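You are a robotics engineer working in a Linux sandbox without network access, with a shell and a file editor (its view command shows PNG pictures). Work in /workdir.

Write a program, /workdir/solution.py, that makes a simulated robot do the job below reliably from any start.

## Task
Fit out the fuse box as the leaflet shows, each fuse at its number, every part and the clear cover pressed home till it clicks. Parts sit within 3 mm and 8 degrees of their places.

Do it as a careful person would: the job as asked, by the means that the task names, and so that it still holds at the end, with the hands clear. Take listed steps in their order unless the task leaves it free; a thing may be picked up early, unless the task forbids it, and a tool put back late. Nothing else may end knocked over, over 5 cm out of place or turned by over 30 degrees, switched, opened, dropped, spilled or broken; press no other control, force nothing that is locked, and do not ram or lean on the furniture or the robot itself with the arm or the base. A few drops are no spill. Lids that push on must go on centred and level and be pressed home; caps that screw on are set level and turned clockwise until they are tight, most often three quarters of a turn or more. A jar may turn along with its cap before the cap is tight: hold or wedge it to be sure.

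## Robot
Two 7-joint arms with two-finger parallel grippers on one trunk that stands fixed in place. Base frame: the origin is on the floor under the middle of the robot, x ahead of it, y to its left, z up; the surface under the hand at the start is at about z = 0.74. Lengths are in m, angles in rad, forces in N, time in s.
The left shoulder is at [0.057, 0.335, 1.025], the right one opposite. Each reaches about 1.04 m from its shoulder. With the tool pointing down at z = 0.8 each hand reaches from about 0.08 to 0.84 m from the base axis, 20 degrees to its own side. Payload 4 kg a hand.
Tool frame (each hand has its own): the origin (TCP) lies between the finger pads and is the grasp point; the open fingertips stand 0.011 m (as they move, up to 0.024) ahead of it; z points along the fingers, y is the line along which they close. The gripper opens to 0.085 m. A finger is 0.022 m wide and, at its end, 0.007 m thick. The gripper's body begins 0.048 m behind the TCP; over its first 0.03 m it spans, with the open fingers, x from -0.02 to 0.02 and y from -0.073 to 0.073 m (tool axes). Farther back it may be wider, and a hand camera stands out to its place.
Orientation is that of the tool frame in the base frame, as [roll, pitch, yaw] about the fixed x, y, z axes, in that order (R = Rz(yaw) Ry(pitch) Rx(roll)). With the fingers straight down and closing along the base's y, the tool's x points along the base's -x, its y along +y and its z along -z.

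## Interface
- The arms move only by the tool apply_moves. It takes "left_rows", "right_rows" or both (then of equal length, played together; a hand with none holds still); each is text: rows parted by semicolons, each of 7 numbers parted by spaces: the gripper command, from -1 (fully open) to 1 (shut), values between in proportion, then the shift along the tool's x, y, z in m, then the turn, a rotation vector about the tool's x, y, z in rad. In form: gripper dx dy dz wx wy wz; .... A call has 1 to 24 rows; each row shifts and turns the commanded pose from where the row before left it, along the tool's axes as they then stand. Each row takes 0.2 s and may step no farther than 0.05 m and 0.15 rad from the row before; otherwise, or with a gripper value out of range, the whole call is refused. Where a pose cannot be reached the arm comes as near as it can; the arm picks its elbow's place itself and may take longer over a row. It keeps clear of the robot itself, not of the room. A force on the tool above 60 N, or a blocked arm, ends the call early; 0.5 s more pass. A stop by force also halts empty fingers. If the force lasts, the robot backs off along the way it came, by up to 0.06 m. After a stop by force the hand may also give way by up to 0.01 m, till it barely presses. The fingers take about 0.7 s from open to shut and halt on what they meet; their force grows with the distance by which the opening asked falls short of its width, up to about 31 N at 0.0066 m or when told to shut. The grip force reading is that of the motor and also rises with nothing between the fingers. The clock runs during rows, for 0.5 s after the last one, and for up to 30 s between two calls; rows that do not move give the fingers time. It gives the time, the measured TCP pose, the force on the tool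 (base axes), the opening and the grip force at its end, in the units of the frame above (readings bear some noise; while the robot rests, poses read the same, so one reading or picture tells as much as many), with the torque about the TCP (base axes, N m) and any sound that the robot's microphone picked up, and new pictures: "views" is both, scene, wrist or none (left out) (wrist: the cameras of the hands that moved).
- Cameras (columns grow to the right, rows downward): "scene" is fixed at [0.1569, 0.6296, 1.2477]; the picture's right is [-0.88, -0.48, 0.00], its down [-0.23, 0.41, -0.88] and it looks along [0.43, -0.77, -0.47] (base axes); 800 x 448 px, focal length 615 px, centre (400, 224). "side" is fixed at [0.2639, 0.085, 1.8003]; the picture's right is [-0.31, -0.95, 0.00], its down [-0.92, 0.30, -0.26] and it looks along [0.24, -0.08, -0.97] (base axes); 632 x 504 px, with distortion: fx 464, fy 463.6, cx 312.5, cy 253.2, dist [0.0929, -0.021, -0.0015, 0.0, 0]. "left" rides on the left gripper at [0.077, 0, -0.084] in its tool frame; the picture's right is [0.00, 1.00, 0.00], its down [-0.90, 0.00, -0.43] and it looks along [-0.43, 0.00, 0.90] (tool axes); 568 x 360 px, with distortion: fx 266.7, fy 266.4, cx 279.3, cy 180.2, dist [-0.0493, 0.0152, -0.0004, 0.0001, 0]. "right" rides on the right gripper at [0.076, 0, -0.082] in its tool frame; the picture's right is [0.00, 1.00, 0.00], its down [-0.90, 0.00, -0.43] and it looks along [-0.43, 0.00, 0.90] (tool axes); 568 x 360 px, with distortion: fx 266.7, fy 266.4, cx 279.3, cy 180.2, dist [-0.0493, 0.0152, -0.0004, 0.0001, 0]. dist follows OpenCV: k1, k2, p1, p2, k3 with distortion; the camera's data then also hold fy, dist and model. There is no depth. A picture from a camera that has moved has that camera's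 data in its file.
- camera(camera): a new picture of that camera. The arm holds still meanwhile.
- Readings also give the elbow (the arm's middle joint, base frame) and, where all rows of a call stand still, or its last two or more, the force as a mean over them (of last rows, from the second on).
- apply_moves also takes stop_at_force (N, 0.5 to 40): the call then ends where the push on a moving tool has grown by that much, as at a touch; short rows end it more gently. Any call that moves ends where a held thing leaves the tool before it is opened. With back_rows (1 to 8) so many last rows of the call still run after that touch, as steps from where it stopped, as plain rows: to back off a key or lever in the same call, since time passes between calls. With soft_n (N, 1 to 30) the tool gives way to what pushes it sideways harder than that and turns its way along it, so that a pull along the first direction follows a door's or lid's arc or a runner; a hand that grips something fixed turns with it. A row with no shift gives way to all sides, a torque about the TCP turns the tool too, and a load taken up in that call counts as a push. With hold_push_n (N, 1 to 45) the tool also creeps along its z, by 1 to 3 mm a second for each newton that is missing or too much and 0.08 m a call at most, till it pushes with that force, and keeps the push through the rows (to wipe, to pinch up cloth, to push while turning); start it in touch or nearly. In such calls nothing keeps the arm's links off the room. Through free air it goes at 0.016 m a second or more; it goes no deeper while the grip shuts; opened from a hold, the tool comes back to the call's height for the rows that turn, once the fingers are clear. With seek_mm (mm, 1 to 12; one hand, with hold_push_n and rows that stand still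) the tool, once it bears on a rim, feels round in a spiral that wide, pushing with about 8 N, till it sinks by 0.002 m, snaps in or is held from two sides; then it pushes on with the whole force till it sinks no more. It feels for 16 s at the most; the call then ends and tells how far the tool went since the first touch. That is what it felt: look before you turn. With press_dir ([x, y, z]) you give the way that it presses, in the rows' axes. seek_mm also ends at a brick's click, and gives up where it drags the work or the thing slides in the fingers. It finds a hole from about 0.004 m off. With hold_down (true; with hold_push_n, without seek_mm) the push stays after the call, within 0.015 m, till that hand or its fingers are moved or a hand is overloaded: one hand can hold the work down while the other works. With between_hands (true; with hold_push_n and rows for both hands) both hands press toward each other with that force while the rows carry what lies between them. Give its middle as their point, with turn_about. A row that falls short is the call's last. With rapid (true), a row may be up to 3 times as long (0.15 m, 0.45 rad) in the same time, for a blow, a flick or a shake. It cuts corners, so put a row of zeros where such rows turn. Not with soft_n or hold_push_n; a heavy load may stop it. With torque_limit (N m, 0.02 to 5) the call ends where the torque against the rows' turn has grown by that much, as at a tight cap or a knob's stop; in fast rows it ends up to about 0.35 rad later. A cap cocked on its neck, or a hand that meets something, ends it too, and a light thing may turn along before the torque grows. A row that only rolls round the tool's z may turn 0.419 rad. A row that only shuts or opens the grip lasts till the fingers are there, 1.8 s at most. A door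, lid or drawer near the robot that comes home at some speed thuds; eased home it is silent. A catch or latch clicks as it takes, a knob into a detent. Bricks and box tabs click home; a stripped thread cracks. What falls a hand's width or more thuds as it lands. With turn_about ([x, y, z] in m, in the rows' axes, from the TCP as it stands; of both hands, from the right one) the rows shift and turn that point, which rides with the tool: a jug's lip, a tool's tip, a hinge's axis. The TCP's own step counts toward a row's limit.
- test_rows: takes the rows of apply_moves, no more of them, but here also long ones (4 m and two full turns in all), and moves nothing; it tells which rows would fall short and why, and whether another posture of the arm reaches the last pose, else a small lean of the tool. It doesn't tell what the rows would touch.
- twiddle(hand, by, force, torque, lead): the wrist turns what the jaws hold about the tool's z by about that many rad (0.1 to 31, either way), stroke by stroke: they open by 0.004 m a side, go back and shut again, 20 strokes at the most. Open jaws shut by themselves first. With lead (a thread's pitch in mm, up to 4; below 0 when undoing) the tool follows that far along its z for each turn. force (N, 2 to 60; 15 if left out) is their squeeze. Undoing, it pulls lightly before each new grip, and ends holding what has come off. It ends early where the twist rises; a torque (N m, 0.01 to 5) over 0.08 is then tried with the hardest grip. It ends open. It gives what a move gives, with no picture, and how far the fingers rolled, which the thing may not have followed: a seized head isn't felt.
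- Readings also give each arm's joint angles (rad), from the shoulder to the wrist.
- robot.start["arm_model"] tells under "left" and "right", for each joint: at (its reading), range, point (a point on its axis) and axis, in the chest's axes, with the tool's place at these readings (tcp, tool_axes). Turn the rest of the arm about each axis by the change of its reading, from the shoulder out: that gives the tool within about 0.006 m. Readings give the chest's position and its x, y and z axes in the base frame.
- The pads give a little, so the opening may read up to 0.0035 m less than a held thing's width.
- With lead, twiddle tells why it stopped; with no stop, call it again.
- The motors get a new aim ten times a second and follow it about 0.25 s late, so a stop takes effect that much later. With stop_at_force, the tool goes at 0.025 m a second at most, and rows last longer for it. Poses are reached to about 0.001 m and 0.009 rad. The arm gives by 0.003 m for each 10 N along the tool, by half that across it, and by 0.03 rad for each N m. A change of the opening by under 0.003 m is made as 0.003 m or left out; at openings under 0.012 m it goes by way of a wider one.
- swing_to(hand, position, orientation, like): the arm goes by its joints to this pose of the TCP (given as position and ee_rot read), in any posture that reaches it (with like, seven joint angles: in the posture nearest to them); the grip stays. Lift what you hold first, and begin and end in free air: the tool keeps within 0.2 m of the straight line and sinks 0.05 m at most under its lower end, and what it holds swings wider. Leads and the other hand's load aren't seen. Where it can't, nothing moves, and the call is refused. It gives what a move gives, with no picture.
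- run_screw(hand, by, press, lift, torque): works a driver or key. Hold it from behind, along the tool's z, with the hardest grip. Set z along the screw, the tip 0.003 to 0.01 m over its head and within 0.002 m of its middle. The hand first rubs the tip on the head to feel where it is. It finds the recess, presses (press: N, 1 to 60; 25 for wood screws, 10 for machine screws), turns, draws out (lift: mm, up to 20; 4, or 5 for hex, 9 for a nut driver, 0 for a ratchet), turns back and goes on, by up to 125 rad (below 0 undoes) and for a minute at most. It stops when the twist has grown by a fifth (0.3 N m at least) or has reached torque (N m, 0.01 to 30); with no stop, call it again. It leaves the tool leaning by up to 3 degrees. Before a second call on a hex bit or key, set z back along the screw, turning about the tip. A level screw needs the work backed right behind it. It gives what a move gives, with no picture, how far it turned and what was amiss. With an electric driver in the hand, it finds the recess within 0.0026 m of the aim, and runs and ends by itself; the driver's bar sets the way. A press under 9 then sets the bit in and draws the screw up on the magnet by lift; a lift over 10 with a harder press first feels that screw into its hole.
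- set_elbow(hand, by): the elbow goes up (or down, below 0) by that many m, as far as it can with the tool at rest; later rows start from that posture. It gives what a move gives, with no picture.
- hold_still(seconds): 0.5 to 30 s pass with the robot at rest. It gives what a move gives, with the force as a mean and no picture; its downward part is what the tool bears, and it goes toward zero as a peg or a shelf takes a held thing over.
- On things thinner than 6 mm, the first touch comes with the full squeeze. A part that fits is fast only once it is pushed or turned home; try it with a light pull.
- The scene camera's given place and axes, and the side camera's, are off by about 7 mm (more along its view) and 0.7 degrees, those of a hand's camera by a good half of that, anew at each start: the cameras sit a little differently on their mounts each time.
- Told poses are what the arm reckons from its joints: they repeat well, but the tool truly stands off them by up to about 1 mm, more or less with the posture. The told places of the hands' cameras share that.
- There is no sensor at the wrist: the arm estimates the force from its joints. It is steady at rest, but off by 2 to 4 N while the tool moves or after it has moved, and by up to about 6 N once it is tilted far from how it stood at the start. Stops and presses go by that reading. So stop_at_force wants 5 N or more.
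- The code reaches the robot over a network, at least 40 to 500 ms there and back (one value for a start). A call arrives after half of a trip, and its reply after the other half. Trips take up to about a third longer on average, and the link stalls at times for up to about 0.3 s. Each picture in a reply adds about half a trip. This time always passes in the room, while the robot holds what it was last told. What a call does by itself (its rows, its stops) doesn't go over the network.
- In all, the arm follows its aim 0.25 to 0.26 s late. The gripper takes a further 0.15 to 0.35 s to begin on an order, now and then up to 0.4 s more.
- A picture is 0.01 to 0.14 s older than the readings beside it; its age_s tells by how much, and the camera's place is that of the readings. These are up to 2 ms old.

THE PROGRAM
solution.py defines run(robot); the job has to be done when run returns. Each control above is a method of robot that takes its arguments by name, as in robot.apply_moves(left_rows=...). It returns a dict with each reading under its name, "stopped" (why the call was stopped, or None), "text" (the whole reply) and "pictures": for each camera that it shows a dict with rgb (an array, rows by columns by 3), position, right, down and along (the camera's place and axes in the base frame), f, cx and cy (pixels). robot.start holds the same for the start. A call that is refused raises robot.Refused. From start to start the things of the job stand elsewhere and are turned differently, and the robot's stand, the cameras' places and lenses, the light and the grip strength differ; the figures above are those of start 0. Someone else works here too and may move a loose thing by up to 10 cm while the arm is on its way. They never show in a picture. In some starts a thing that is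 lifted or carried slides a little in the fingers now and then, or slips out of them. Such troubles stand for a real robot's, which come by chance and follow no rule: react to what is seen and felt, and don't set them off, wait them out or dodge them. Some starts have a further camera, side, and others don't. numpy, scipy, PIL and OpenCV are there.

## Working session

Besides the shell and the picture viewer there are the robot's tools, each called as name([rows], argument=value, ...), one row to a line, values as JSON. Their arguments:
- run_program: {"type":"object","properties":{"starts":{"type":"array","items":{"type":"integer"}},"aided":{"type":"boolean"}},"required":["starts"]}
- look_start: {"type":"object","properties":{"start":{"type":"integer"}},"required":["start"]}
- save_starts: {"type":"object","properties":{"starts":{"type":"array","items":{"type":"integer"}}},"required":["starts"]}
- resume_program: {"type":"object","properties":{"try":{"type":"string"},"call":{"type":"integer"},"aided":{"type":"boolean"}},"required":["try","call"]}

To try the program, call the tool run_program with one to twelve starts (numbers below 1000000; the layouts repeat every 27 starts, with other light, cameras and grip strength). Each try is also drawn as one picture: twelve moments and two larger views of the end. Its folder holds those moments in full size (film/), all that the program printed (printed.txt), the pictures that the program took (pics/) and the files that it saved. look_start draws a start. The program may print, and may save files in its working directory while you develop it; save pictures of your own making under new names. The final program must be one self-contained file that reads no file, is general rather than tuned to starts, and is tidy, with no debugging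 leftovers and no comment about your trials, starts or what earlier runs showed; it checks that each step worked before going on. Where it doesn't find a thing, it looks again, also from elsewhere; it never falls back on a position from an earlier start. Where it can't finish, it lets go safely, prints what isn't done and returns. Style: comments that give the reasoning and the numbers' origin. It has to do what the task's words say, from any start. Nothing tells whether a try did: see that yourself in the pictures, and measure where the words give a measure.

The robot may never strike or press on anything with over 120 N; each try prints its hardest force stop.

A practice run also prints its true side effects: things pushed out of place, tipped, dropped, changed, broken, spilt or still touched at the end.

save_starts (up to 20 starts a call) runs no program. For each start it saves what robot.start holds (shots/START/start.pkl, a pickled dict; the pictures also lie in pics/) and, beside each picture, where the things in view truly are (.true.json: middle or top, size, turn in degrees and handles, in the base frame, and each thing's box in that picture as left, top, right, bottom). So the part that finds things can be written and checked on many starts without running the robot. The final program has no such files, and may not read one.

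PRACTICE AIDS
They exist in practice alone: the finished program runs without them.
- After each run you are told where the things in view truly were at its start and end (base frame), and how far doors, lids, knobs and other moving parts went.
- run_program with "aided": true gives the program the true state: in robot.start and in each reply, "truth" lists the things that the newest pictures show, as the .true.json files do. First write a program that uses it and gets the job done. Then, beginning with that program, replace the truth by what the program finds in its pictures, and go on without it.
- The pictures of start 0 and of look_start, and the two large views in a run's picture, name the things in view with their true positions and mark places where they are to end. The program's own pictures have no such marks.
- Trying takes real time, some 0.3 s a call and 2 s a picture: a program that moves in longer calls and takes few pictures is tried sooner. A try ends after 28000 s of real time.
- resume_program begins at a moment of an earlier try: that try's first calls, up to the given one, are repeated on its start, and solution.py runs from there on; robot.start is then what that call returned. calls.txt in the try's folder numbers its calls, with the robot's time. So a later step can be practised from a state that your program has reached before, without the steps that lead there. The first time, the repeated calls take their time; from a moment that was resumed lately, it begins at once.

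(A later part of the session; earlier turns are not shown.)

```bash
cd /workdir && cat build.sh && wc -l src/*.py && cat src/a_base.py src/b_hand.py
```

```text
#!/bin/bash
cd /workdir; cat src/*.py > core.py
  146 src/a_base.py
  151 src/b_hand.py
  217 src/c_see.py
   97 src/d_box.py
  187 src/e_parts.py
  104 src/f_bench.py
  902 total
import functools
import itertools

import cv2
import numpy as np
from scipy.ndimage import map_coordinates
from scipy.spatial.transform import Rotation

MM = 0.001
DEG = np.pi / 180
X, Y, Z = np.eye(3)


# ---------------------------------------------------------------- geometry

def frame(at=(0, 0, 0), turn=(0, 0, 0)):
    """A 4 x 4 pose from a place and a rotation vector, or many poses from many of them."""
    at, turn = np.broadcast_arrays(np.array(at, float), np.array(turn, float))
    pose = np.tile(np.eye(4), (*at.shape[:-1], 1, 1))
    pose[..., :3, :3] = Rotation.from_rotvec(turn.reshape(-1, 3).copy()).as_matrix().reshape(*at.shape, 3)
    pose[..., :3, 3] = at
    return pose


def inverse(pose):
    return np.linalg.inv(pose)


def place(pose, points):
    return np.asarray(points) @ pose[:3, :3].T + pose[:3, 3]


def turn_of(pose):
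    return Rotation.from_matrix(pose[:3, :3]).as_rotvec()


def shifted(pose, by):
    return frame(by) @ pose


def nudged(pose, step):
    """The pose after a small step in its own axes: three shifts in mm, three turns in mrad."""
    return pose @ frame(step[..., :3] * MM, step[..., 3:] * MM)


def apart(a, b):
    """Distance and angle between two poses."""
    return np.linalg.norm(a[:3, 3] - b[:3, 3]), np.linalg.norm(turn_of(inverse(a) @ b))


def between(a, b, share):
    pose = a @ frame(turn=turn_of(inverse(a) @ b) * share)
    pose[:3, 3] = a[:3, 3] + (b[:3, 3] - a[:3, 3]) * share
    return pose


def unit(vectors):
    return vectors / np.maximum(np.linalg.norm(vectors, axis=-1, keepdims=True), 1e-12)


def grid(*axes):
    """All combinations of the values, one to a row."""
    return np.array(list(itertools.product(*axes)), float)


class Shape:
    """A set of cuboids: the poses of their middles and their half sizes."""

    def __init__(self, poses=(), halves=()):
        self.poses, self.halves = np.reshape(poses, (-1, 4, 4)), np.reshape(halves, (-1, 3))

    @classmethod
    def spans(cls, *cuboids):
        """From the ranges of x, y and z of each cuboid, in mm."""
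        low, high = np.moveaxis(np.sort(cuboids) * MM, -1, 0)
        return cls(frame((low + high) / 2), (high - low) / 2)

    def __add__(self, other):
        return Shape(np.r_[self.poses, other.poses], np.r_[self.halves, other.halves])

    def moved(self, pose):
        """The shape at this pose, or its copies at these poses."""
        poses = np.reshape(pose, (-1, 1, 4, 4))
        return type(self)(poses @ self.poses, np.tile(self.halves, (len(poses), 1)))

    def grown(self, by):
        return type(self)(self.poses, self.halves + by)

    def corners(self):
        local = grid(*[(-1, 1)] * 3) * self.halves[:, None]
        return (local @ self.poses[:, :3, :3].transpose(0, 2, 1) + self.poses[:, None, :3, 3]).reshape(-1, 3)

    def near(self, point, reach):
        """Those cuboids that come within about that reach of the point."""
        local = ((point - self.poses[:, None, :3, 3]) @ self.poses[:, :3, :3])[:, 0]
        keep = (np.abs(local) < self.halves + reach).all(1)
        return Shape(self.poses[keep], self.halves[keep])

    def depths(self, eye, rays):
        """How far along each ray from the eye each cuboid begins (infinite where the ray misses it)."""
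        turns = self.poses[:, :3, :3].transpose(0, 2, 1)
        start = np.float32(turns @ (eye - self.poses[:, :3, 3])[..., None])
        ways = (np.float32(turns).reshape(-1, 3) @ np.float32(rays).T).reshape(len(turns), 3, len(rays))
        enter, leave = self.crossings(start, ways + np.float32(1e-12), np.float32(self.halves[..., None]))
        return np.where((enter < leave) & (leave > 0), enter, np.inf)

    @staticmethod
    def crossings(start, ways, halves):
        middle, half = -start / ways, np.abs(halves / ways)
        return (middle - half).max(1), (middle + half).min(1)

    def hides(self, points, eye):
        """Whether the shape stands between the eye and each point."""
        return (self.depths(eye, points - eye) < 1).any(0)

    def gaps(self, poses, other, far=0.03):
        """For each pose of this shape its gap to the other, up to far; below 0 where they overlap.
        It is the widest gap along the 15 axes that can part two cuboids."""
        own = self.moved(poses)
        reach, other_reach = ((np.abs(s.poses[:, :3, :3]) @ s.halves[..., None])[..., 0] for s in (own, other))
        offsets = other.poses[:, :3, 3] - own.poses[:, None, :3, 3]
        i, j = np.nonzero((np.abs(offsets) < reach[:, None] + other_reach + far).all(-1))
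        back = own.poses[i, :3, :3].transpose(0, 2, 1)
        turn, t = back @ other.poses[j, :3, :3], back @ offsets[i, j][..., None]
        a, b, size = own.halves[i][:, :, None], other.halves[j][:, None], np.abs(turn)
        p, q = [1, 2, 0], [2, 0, 1]
        faces = np.abs(t) - a - (size * b).sum(2, keepdims=True)
        other_faces = np.abs((t * turn).sum(1, keepdims=True)) - b - (size * a).sum(1, keepdims=True)
        edges = (np.abs(t[:, q] * turn[:, p] - t[:, p] * turn[:, q]) - a[:, p] * size[:, q] - a[:, q] * size[:, p]
                 - b[..., p] * size[..., q] - b[..., q] * size[..., p])
        edges = np.where(size < 0.999, edges / np.sqrt(np.maximum(1 - turn ** 2, 1e-6)), -np.inf)
        gaps = np.full(len(own.poses) // len(self.poses), far)
        np.minimum.at(gaps, i // len(self.poses), np.maximum(np.maximum(faces, other_faces), edges).max((1, 2)))
        return gaps


class Can(Shape):
    """Cylinders round the z axes of the cuboids. Only rays tell them from cuboids."""

    @staticmethod
    def crossings(start, ways, halves):
        enter, leave = Shape.crossings(start[:, 2:], ways[:, 2:], halves[:, 2:])
        speed = (ways[:, :2] ** 2).sum(1)
        middle = -(start[:, :2] * ways[:, :2]).sum(1) / speed
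        half = np.sqrt(np.maximum(middle ** 2 - ((start[:, :2] ** 2).sum(1) - halves[:, 0] ** 2) / speed, 0))
        return np.maximum(enter, middle - half), np.minimum(leave, middle + half)


# ---------------------------------------------------------------- the robot

FULL_OPENING = 0.085
ROW_SHIFT, ROW_TURN = 0.048, 0.148      # just inside the limits of one row
WRIST_TO_TCP, ARM_REACH = 0.3095, (0.30, 0.722)      # from the arm model; the reach is shoulder to wrist
CAMERA = frame((0.0765, 0, -0.083), -Y * 25.5 * DEG)     # in the tool frame; its z is the line of sight
PAD_HALF_WIDTH = 0.011


def pointing_down(at, yaw=0.0, lean=0.0):
    """A tool pose. Yaw 0 has the camera on the robot's side; a lean above 0 tips the hand toward
    its camera, so that the camera sinks."""
    return frame(at, Z * yaw) @ frame(turn=Y * (np.pi - lean))


def looking_at(target, distance, yaw, lean):
    """The tool pose whose camera has the target in the middle of its picture."""
    tool = pointing_down((0, 0, 0), yaw, lean)
    return shifted(tool, target - place(tool @ CAMERA, Z * distance))


def tip_reach(opening):
    """How far the fingertips stand ahead of the TCP. Each finger rides on a 57.5 mm link, which
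    gives the 11 mm (open) and 24 mm (shut) of the data sheet."""
    return np.sqrt(0.0575 ** 2 - (opening / 2 - 0.0056) ** 2) - 0.033


def finger_shape(opening, narrowest=None):
    """The room that the fingers take between two openings, measured in pictures from the other hand."""
    narrowest = opening if narrowest is None else narrowest
    inner, outer, tip = narrowest / 2 / MM, opening / 2 / MM, tip_reach(narrowest) / MM
    links = [(11, 0, 7.5, -38, 0), (8, 7, 13, -38, -5), (14, 0, 14, -55, -28), (18, 0, 34, -65, -40)]
    return Shape.spans(*[((-x, x), (side * (inner + y0), side * (outer + y1)), (tip + z0, tip + z1))
                         for x, y0, y1, z0, z1 in links for side in (-1, 1)],
                       *[((-20, 20), (side * inner, side * 75), (-95, tip - 62)) for side in (-1, 1)])


HAND_BODY = Shape.spans(((-20, 20), (-42, 42), (-100, -48)),        # palm
                        ((-38, 38), (-38, 38), (-310, -98)),        # wrist
                        ((-57, -30), (-18, 18), (-120, -79)),       # plug
                        ((38, 82), (-46, 46), (-163, -138)),        # the arm's own sensor head
                        ((61, 99), (-20, 20), (-117, -83)))         # camera


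def sweep(a, b, long_way=False):
    """Poses a row apart from a to b: the TCP goes straight while the tool tips over and rolls."""
    axis = np.cross(a[:3, 2], b[:3, 2])
    tip = unit(axis) * np.arctan2(np.linalg.norm(axis), a[:3, 2] @ b[:3, 2])
    roll = turn_of(inverse(frame(turn=tip) @ a) @ b)[2]
    roll -= long_way * np.copysign(2 * np.pi, roll)
    count = int(max(np.hypot(roll, np.linalg.norm(tip)) / ROW_TURN, apart(a, b)[0] / ROW_SHIFT) * 1.01) + 1
    shares = np.arange(1, count + 1)[:, None] / count
    poses = frame(turn=tip * shares) @ a @ frame(turn=Z * roll * shares)
    poses[:, :3, 3] = a[:3, 3] + (b[:3, 3] - a[:3, 3]) * shares
    return list(poses)


class Hand:
    """One arm with its gripper and camera."""

    def __init__(self, robot, name):
        self.robot, self.name = robot, name
        self.side = 1 if name == "left" else -1
        self.shoulder = np.array([0.057, 0.335 * self.side, 1.025])
        self.rest = pointing_down((0.42, 0.5 * self.side, 1.0), -90 * DEG)       # clear of the other arm's work
        self.easy_joints = list(robot.start[name + "_joint angles"])
        self.mount = np.zeros(6)        # the camera's true pose against its told one
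        self.asked = FULL_OPENING
        self.load = Shape()             # what it holds, in the tool frame
        self.read(robot.start)

    def read(self, reply):
        self.reply = reply
        self.pose = frame(reply[self.name + "_position"],
                          Rotation.from_euler("xyz", reply[self.name + "_ee_rot"]).as_rotvec())
        self.opening = reply[self.name + "_gripper_width"]
        self.force = np.array(reply[self.name + "_wrist_force"])

    def shape(self):
        return finger_shape(max(self.opening, self.asked), min(self.opening, self.asked)) + HAND_BODY + self.load

    def in_reach(self, poses):
        span = np.linalg.norm(poses[..., :3, 3] - poses[..., :3, 2] * WRIST_TO_TCP - self.shoulder, axis=-1)
        return (ARM_REACH[0] < span) & (span < ARM_REACH[1])

    def rows(self, poses):
        """The rows that lead from the measured pose through these poses."""
        grip = np.clip(1 - 2 * self.asked / FULL_OPENING, -1, 1)
        steps = inverse(np.array([self.pose, *poses[:-1]])) @ poses
        return [" ".join(f"{value:.6f}" for value in (grip, *step[:3, 3], *turn_of(step))) for step in steps]

    def move(self, *goals, opening=None, step=ROW_SHIFT, **options):
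        """Goes through the goals in straight lines. Gives False if the robot stopped early."""
        self.asked = self.asked if opening is None else opening
        poses = [self.pose]
        for goal in goals or [self.pose]:
            last = poses[-1]
            count = int(max(np.divide(apart(last, goal), (step, ROW_TURN)))) + 1
            poses += [between(last, goal, (k + 1) / count) for k in range(count)]
        rows = self.rows(poses[1:])
        for first in range(0, len(rows), 24):
            self.read(self.robot.apply_moves(**{self.name + "_rows": "; ".join(rows[first:first + 24])}, **options))
            if self.reply["stopped"]:
                return False
        return True

    def can_follow(self, path):
        """Asks the robot whether its joints allow the path."""
        picks = np.unique(np.linspace(0, len(path) - 1, 24).round().astype(int))
        rows = "; ".join(self.rows([path[k] for k in picks]))
        return "every row is in reach" in self.robot.test_rows(**{self.name + "_rows": rows})["text"]

    def paths(self, goal, obstacles):
        """Ways to the goal that clear the obstacles, for either way of rolling the lowest one."""
        shape = self.shape()
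        # The arm lags and cuts corners, so it gets 20 mm of room wherever its ends have as much.
        room = shape.gaps([self.pose, goal], obstacles, 0.021).min() - MM
        for long_way in (False, True):
            for height in (0, 0.83, 0.87, 0.93, 1.0):
                up, over = (shifted(pose, Z * max(0, height - pose[2, 3])) for pose in (self.pose, goal))
                rise = sweep(self.pose, up) if height > self.pose[2, 3] else []
                sink = sweep(over, goal) if height > goal[2, 3] else []
                path = rise + sweep(up, over, long_way) + sink
                if shape.gaps(path, obstacles, 0.021).min() >= room:
                    yield path
                    break

    def reach(self, goal, obstacles, opening=None):
        """Takes the first clear path that the joints allow. Gives whether the hand arrived."""
        self.asked = self.asked if opening is None else opening
        path = next((path for path in self.paths(goal, obstacles) if self.can_follow(path)), None)
        if path is None or not self.move(*path):
            return False
        distance, angle = apart(self.pose, goal)
        return distance < 0.012 and angle < 0.06

    def unwind(self, obstacles):
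        """Brings a twisted arm back to the posture that it started in, high above the table."""
        high = shifted(self.pose, np.array([0.42, 0.3 * self.side, 1.02]) - self.pose[:3, 3])
        if not self.reach(high, obstacles):
            self.move(shifted(self.pose, (-0.05, 0, max(0, 0.95 - self.pose[2, 3]))))
        try:
            self.read(self.robot.swing_to(hand=self.name, position=high[:3, 3].tolist(),
                                          orientation=[np.pi, 0, np.pi], like=self.easy_joints))
        except self.robot.Refused:
            pass

    def look(self):
        return View(self.robot.camera(camera=self.name)["pictures"][self.name], self)
```

```bash
cd /workdir && cat src/c_see.py src/d_box.py
```

```text
# ---------------------------------------------------------------- pictures

# Each material as a line from shade to glint in log(R/G), log(B/G) and log brightness, all taken
# against the table's wood in the same picture, which cancels the camera's colour cast.
MATERIALS = {
    "wood": [(0.03, -0.03, -0.9), (0, 0, -0.3), (-0.06, 0.09, -0.3), (0, 0, 0), (0.02, -0.07, 0.25), (-0.03, 0, 0.65)],
    "black": [(-0.23, 0.38, -1.6), (-0.23, 0.38, -0.5)],
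    "grey": [(-0.2, 0.3, -0.3), (-0.23, 0.35, 0.25)],
    "white": [(-0.22, 0.33, 0.45), (-0.22, 0.35, 1.1)],
    "green": [(-1.3, -0.55, -0.9), (-0.9, -0.25, -0.2), (-0.5, 0.1, 0.4)],
    "blue": [(-1.1, 1.05, -0.7), (-0.8, 1.0, -0.1), (-0.38, 0.65, 0.6)],
    "purple": [(0.3, 0.9, -0.7), (0.38, 1.2, 0.1), (0, 0.66, 0.55)],
    "red": [(1.3, 0.25, -0.7), (0.9, 0.36, -0.15), (0.15, 0.36, 0.45)],
    "brown": [(0.27, -0.14, -0.7), (0.22, -0.04, -0.3), (0.14, 0.14, 0)],
    "orange": [(0.32, -0.75, -0.3), (0.24, -0.4, 0.15), (0.15, -0.1, 0.4), (0, 0.2, 0.67)],
    "yellow": [(-0.1, -1.8, -0.5), (-0.11, -1.1, 0.15), (-0.13, -0.35, 0.6), (-0.16, -0.1, 0.8)]}
NEUTRAL = dict(black=1, grey=1, white=1)


class View:
    """A picture from a hand's camera, with the lens and the pose that belong to it."""

    def __init__(self, picture, hand):
        self.rgb = picture["rgb"].astype(np.float32)
        self.size = np.array(self.rgb.shape[1::-1])
        self.focal = np.array([picture["f"], picture.get("fy", picture["f"])])
        self.centre = np.array([picture["cx"], picture["cy"]])
        self.dist = np.array(picture.get("dist", np.zeros(5)), float)
        axes = np.transpose([picture["right"], picture["down"], picture["along"]])
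        self.told = frame(picture["position"], Rotation.from_matrix(axes).as_rotvec())
        self.hand, self.tool = hand, hand.pose
        self.fingers = finger_shape(hand.opening).grown(0.7 * MM).moved(hand.pose)
        self.slack = np.zeros(6)    # how far the arm truly stood off its told pose

    @property
    def pose(self):
        return nudged(nudged(self.told, self.hand.mount), self.slack)

    @property
    def eye(self):
        return self.pose[:3, 3]

    def pixels(self, points):
        local = place(inverse(self.pose), points)
        # Points behind the camera or far out of view are kept out of the picture.
        flat = np.clip(local[..., :2] / np.maximum(local[..., 2:], 1e-6), -2, 2)
        x, y = flat[..., 0], flat[..., 1]
        k1, k2, p1, p2, k3 = self.dist
        r2 = x * x + y * y
        swell = 1 + r2 * (k1 + r2 * (k2 + r2 * k3))
        bent = np.stack([x * swell + 2 * p1 * x * y + p2 * (r2 + 2 * x * x),
                         y * swell + 2 * p2 * x * y + p1 * (r2 + 2 * y * y)], -1)
        return bent * self.focal + self.centre

    def rays(self, pixels):
        flat = (np.reshape(pixels, (-1, 1, 2)) - self.centre) / self.focal
        flat = cv2.undistortPoints(flat, np.eye(3), self.dist).reshape(-1, 2)
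        return np.c_[flat, np.ones(len(flat))] @ self.pose[:3, :3].T

    def on_level(self, pixels, z):
        """Where the rays of these pixels meet the level plane at height z."""
        rays = self.rays(pixels)
        return self.eye + rays * ((z - self.eye[2]) / np.minimum(rays[:, 2:], -1e-3))

    def sees(self, points, screen=Shape(), border=6):
        """Whether each point is in the picture and hidden neither by this hand nor by the screen."""
        pixels = self.pixels(points)
        inside = ((pixels > border) & (pixels < self.size - 1 - border)).all(-1)
        return inside & ~(self.fingers + screen).hides(points, self.eye)

    def faces(self, point):
        """Whether the point is in the picture, near and seen from above: within 0.5 m and 55 degrees."""
        ray, pixel = self.eye - point, self.pixels(point)
        return ((pixel > 8) & (pixel < self.size - 8)).all() and np.linalg.norm(ray) < min(0.5, ray[2] / 0.57)

    def rating(self, point):
        """Less is better: the point's distance, and more for each of its neighbours that is out of sight."""
        return np.linalg.norm(self.eye - point) + (~self.sees(point + grid(*[(-0.015, 0.015)] * 2, [0]))).sum() * 0.1

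    def colours(self, pixels):
        rows, columns = pixels[..., 1], pixels[..., 0]
        return np.stack([map_coordinates(self.rgb[..., k], [rows, columns], order=1, mode="nearest")
                         for k in range(3)], -1)

    def plan(self, image, pose, xs, ys):
        """An image as it falls on the x-y plane of a pose: a row for each x, a column for each y."""
        points = np.stack(np.meshgrid(xs, ys, 0, indexing="ij"), -1)[:, :, 0]
        return cv2.remap(image, np.float32(self.pixels(place(pose, points))), None, cv2.INTER_LINEAR,
                         borderMode=cv2.BORDER_REPLICATE)

    def materials(self):
        """For each material, how likely each pixel shows it."""
        red, green, blue = np.moveaxis(np.log(cv2.GaussianBlur(self.rgb, (0, 0), 0.6) + 3), -1, 0)
        tones = np.stack([red - green, blue - green, (red + green + blue) / 3], -1).reshape(-1, 3)
        wood = np.float32([0.24, -0.38, 4.45])      # as an uncast camera shows it
        like_wood = (np.abs(tones - wood) < (0.14, 0.18, 0.6)).all(1)
        wood = np.median(tones[like_wood], 0) if like_wood.mean() > 0.03 else wood
        weights = np.float32([1, 0.75, 0.3])        # shading changes brightness most and red least
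        tones, gaps = (tones - wood) * weights, []
        for knots in MATERIALS.values():
            knots, gap = np.float32(knots) * weights, np.inf
            for a, b in zip(knots, knots[1:]):
                off = tones - a
                share = np.clip(off @ (b - a) / ((b - a) @ (b - a)), 0, 1)
                off -= share[:, None] * (b - a)
                gap = np.minimum(gap, np.einsum("ij,ij->i", off, off))
            gaps.append(np.sqrt(gap))
        likes = np.exp((np.min(gaps, 0) - gaps) / 0.03)
        return dict(zip(MATERIALS, (likes / likes.sum(0)).reshape(-1, *red.shape)))

    def shows(self, colours):
        """How well each pixel suits these materials, each of which has a weight up to 1."""
        return sum(self.materials[name] * weight for name, weight in colours.items())


class Edges:
    """Points on a model's edges, each with the edge's direction, the way out of the model, and
    whether it is brighter (1) or darker (-1) inside than outside (0: not known)."""

    def __init__(self, table):
        self.table = np.reshape(table, (-1, 10))
        self.points, self.along, self.out = self.table[:, :3], self.table[:, 3:6], self.table[:, 6:9]
        self.sign = self.table[:, 9]

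    @staticmethod
    def line(a, b, out, sign=0, pitch=1.5 * MM):
        # The last 0.8 mm at each end are left out, since the blur rounds the corners.
        length = np.linalg.norm(b - a)
        count = int(np.clip((length - 1.6 * MM) / pitch + 1, 1, 24))
        along = (b - a) / length
        steps = ((np.arange(count) + 0.5) / count - 0.5) * max(length - 1.6 * MM, 0)
        return [np.r_[(a + b) / 2 + along * step, along, out, sign] for step in steps]

    @classmethod
    def rim(cls, x, y, z, half_x, half_y, sign):
        """A level rectangle, in mm."""
        middle, rows = np.array([x, y, z]) * MM, []
        for out, reach, along in ((X, half_x, Y * half_y), (Y, half_y, X * half_x)):
            for side in (-1, 1):
                at = middle + side * out * reach * MM
                rows += cls.line(at - along * MM, at + along * MM, side * out, sign, 3 * MM)
        return rows

    def only(self, keep):
        return Edges(self.table[keep])

    def in_picture(self, view, pose):
        """Pixel and outward normal of each point."""
        pixels, ahead, outside = view.pixels(place(pose, [self.points, self.points + self.along * MM,
                                                          self.points + self.out * MM]))
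        normals = unit(ahead - pixels)[:, ::-1] * (-1, 1)
        return pixels, normals * np.where(((outside - pixels) * normals).sum(1) < 0, -1, 1)[:, None]


def steps_across(view, pixels, normals, sign, offsets):
    """How sharply the colour changes across each edge point, at these offsets (pixels) from it."""
    spots = pixels[:, None] + normals[:, None] * offsets[:, None]
    across = normals[:, None] * 0.75
    along = across[..., ::-1] * (-1, 1)
    change = sum(view.colours(spots - across + k * along) - view.colours(spots + across + k * along)
                 for k in (-1, 0, 1)) / 3
    grey = change.mean(-1)
    # Hue counts double where the sign isn't known: shadows change the brightness alone.
    either = np.sqrt(grey ** 2 + 4 * change.var(-1))
    return np.where(sign[:, None] == 0, either, grey * sign[:, None])


def snap(view, pose, edges, reach):
    """Moves each edge point to the sharpest step within reach (pixels). Gives the points, the
    pixels found, their normals and a weight that is 0 where no step shows."""
    pixels, normals = edges.in_picture(view, pose)
    offsets = np.arange(-reach, reach + 0.01, 0.25)
    steps = steps_across(view, pixels, normals, edges.sign, offsets)
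    steps = cv2.GaussianBlur(steps, (9, 1), 2, borderType=cv2.BORDER_REPLICATE) if len(steps) else steps
    peaks = (steps[:, 1:-1] >= steps[:, :-2]) & (steps[:, 1:-1] > steps[:, 2:])
    liked = peaks * steps[:, 1:-1] * np.exp(-0.5 * (offsets[1:-1] / reach) ** 2)
    best, rows = liked.argmax(1) + 1, np.arange(len(steps))
    before, top, after = (steps[rows, best + k] for k in (-1, 0, 1))
    fine = np.clip(0.5 * (before - after) / np.minimum(before - 2 * top + after, -1e-6), -1, 1)
    weight = np.clip((top - 2) / 8, 0, 1) * (liked.max(1) > 0)      # grain is about 2 grey levels
    return edges.points, pixels + normals * (offsets[best] + 0.25 * fine)[:, None], normals, weight


def adjust(sightings, unknowns, spreads, reaches):
    """Fits the unknowns (arrays, changed in place) to the edges in the pictures.

    sightings() lists (view, function that gives the model's pose, edges). Each unknown is drawn
    toward 0 by its spread. Gives, for each sighting, the share of its edge points that fit."""
    spreads = np.concatenate(spreads).astype(float)
    slots = [(array, k) for array in unknowns for k in range(len(array))]
    for reach in reaches:
        found = [(view, pose, snap(view, pose(), edges, reach)) for view, pose, edges in sightings()]
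        weight = np.concatenate([marks[3] for _, _, marks in found])

        def misses():
            return np.concatenate([((view.pixels(place(pose(), points)) - pixels) * normals).sum(1)
                                   for view, pose, (points, pixels, normals, _) in found])

        miss, slope = misses(), []
        for array, k in slots:
            array[k] += 0.01
            slope.append((misses() - miss) / 0.01)
            array[k] -= 0.01
        slope, now, step = np.transpose(slope), np.concatenate(unknowns), np.zeros(len(slots))
        for width in reach / np.array([2, 3, 4, 5]):
            # Neighbouring points err together, so each counts as good to one pixel only.
            trust = weight / (1 + ((miss + slope @ step) / width) ** 2)
            step = -np.linalg.solve(slope.T @ (slope * trust[:, None]) + np.diag(spreads ** -2),
                                    slope.T @ (trust * miss) + now / spreads ** 2)
        for (array, k), change in zip(slots, step):
            array[k] += change
    good = (np.abs(misses()) < 0.7) & (weight > 0.2)
    ends = np.cumsum([len(marks[3]) for _, _, marks in found])
    return [part.mean() if len(part) else 0.0 for part in np.split(good, ends[:-1])]


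# ---------------------------------------------------------------- the fuse box

# Sizes in mm, measured in close pictures. The box's frame has its origin in the middle of the top
# of the fuse block, x toward the relays and y toward the 30 A end.
TABLE, BOX_HEIGHT = 0.74, 31 * MM
SLACK = [0.4, 0.4, 0.4, 1, 1, 1]
FUSE_SLOTS = [(0, 56 - 16 * k, 0) for k in range(8)]
RELAY_SOCKETS = [(68, 56 - 36 * k, 6) for k in range(4)]
FLASHER_SLOT, IGNITER_SOCKET, DIODE_SLOT = (68, -94, 2), (36, -146, 5), (0, -98, 0)
PLATE = Shape.spans(((-39, 111), (-192, 108), (-31, -21)))
# Each socket: the middle of its top, and the half sizes of its outside and of its hole.
SOCKETS = ([((0, 0, 0), (12.35, 64.35), None)] + [(at, None, (8.5, 1.7)) for at in FUSE_SLOTS]
           + [(at, (14.65, 10.9), (12.0, 8.35)) for at in RELAY_SOCKETS]
           + [(FLASHER_SLOT, (15.35, 15.35), (9.9, 1.65)), (IGNITER_SOCKET, (21.3, 12.3), (15.9, 7.3)),
              (DIODE_SLOT, (12.35, 8.3), (8.5, 1.7))])
BOX_EDGES = Edges([row for at, *halves in SOCKETS for half, sign in zip(halves, (1, -1)) if half
                   for row in Edges.rim(*at, *half, sign)])


def spot_box(view, near=None):
    """How well the box's pattern of grey sockets on black shows in the picture, and at what pose."""
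    pitch = 1.5
    xs, ys = np.arange(-16, 90, pitch), np.arange(-165, 75, pitch)
    pattern = np.zeros((len(xs), len(ys)), np.float32)
    for (x, y, _), *halves in SOCKETS:
        for half, shade in zip(halves, (1, 0)):
            if half:
                pattern[np.ix_(np.abs(xs - x) < half[0], np.abs(ys - y) < half[1])] = shade
    if near is None:
        near, margin, yaws = frame(view.on_level(view.centre, TABLE + BOX_HEIGHT)[0]), 180, np.arange(-12, 13, 3)
    else:
        margin, yaws = 36, (-1.5, 0, 1.5)
    rows, columns = (np.arange(span[0] - margin, span[-1] + margin, pitch) * MM for span in (xs, ys))
    finds = []
    # Several heights are tried, since the camera may sit 15 mm off along its line of sight.
    for yaw, rise in grid(yaws, np.arange(-16, 25, 8)):
        plane = near @ frame(Z * rise * MM, Z * yaw * DEG)
        grey = np.log(view.plan(view.rgb.min(-1), plane, rows, columns) + 8)
        _, match, _, (column, row) = cv2.minMaxLoc(cv2.matchTemplate(grey, pattern, cv2.TM_CCOEFF_NORMED))
        finds.append((match, plane @ frame(np.array([row * pitch - margin, column * pitch - margin, -3]) * MM)))
    return max(finds, key=lambda find: find[0])


def box_edges(view, pose, screen=Shape()):
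    return BOX_EDGES.only(view.sees(place(pose, BOX_EDGES.points), screen))


def calibrate(hand, views, rough):
    """Finds the box's pose and the camera's true place on the hand from views all round the box.
    Gives whether enough views fitted."""
    step, good = np.zeros(6), []
    for view in views:
        # Each view is first made to fit by itself; what all have in common then goes to the mount.
        error = inverse(view.pose) @ rough @ inverse(spot_box(view, rough)[1]) @ view.pose
        view.slack[:] = np.r_[error[:3, 3], turn_of(error)] / MM
        share, = adjust(lambda: [(view, lambda: rough, box_edges(view, rough))], [view.slack], [[30] * 6],
                        (5, 4, 3, 2, 1.5))
        view.share = share
        if share > 0.6:
            good.append(view)
    if len(good) < 3:
        return False
    adjust(lambda: [(view, lambda: nudged(rough, step), box_edges(view, rough)) for view in good],
           [hand.mount, step, *[view.slack for view in good]],
           [[5, 5, 8, 10, 10, 10], [30, 30, 1, 1, 1, 50], *[SLACK] * len(good)], (1.5, 1.5, 1.5))
    hand.box = nudged(rough, step)
    return True


def bar(a, b, half):
    """A square bar from a to b, in mm."""
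    a, b = np.array([a, b]) * MM
    along = unit(b - a)
    pose = frame((a + b) / 2)
    pose[:3, :3] = np.transpose([along, unit(np.cross(Z, along)), np.cross(along, unit(np.cross(Z, along)))])
    return Shape(pose, [np.linalg.norm(b - a) / 2 + 2 * MM, half * MM, half * MM])


# What is bolted down round the box: four wooden racks (x, half width, y from and to, top), their
# feet and bolts, and the cable.
RACK_SPANS = [(-19, 16, 168, 328, -17), (81, 16, 168, 328, -17), (-19, 18, -452, -272, -16), (81, 22, -452, -272, -13.5)]
RACKS = Shape.spans(*[((x - half, x + half), (a - foot, b + foot), (-31, -27.5 if foot else top))
                      for x, half, a, b, top in RACK_SPANS for foot in (0, 20)])
BOLTS = Shape.spans(*[((x - 6, x + 6), (y - 6, y + 6), (-31, -23))
                      for x, _, a, b, _ in RACK_SPANS for y in (a - 10, b + 10)],
                    *[((x - 6, x + 6), (y - 6, y + 6), (-21, -16.5)) for x in (-28, 100) for y in (-181, 97)])
CABLE_PATH = [(67, -164, -14), (67, -198, -14), (80, -208, -17), (100, -216, -23), (140, -216, -23)]
CABLE = sum((bar(a, b, 7) for a, b in zip(CABLE_PATH, CABLE_PATH[1:])),
            Shape.spans(((127, 153), (-229, -203), (-31, -24))))
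HOUSING = Shape.spans(((-32, 104), (-164, 80), (-21, -8)),
                      *[((x - half[0], x + half[0]), (y - half[1], y + half[1]), (-8, z))
                        for (x, y, z), half, _ in SOCKETS if half])
TABLE_TOP = Shape.spans(((-400, 600), (-900, 900), (-90, -31)))
HARDWARE = PLATE + HOUSING + BOLTS + CABLE
FIXTURES = TABLE_TOP + HARDWARE + RACKS
```

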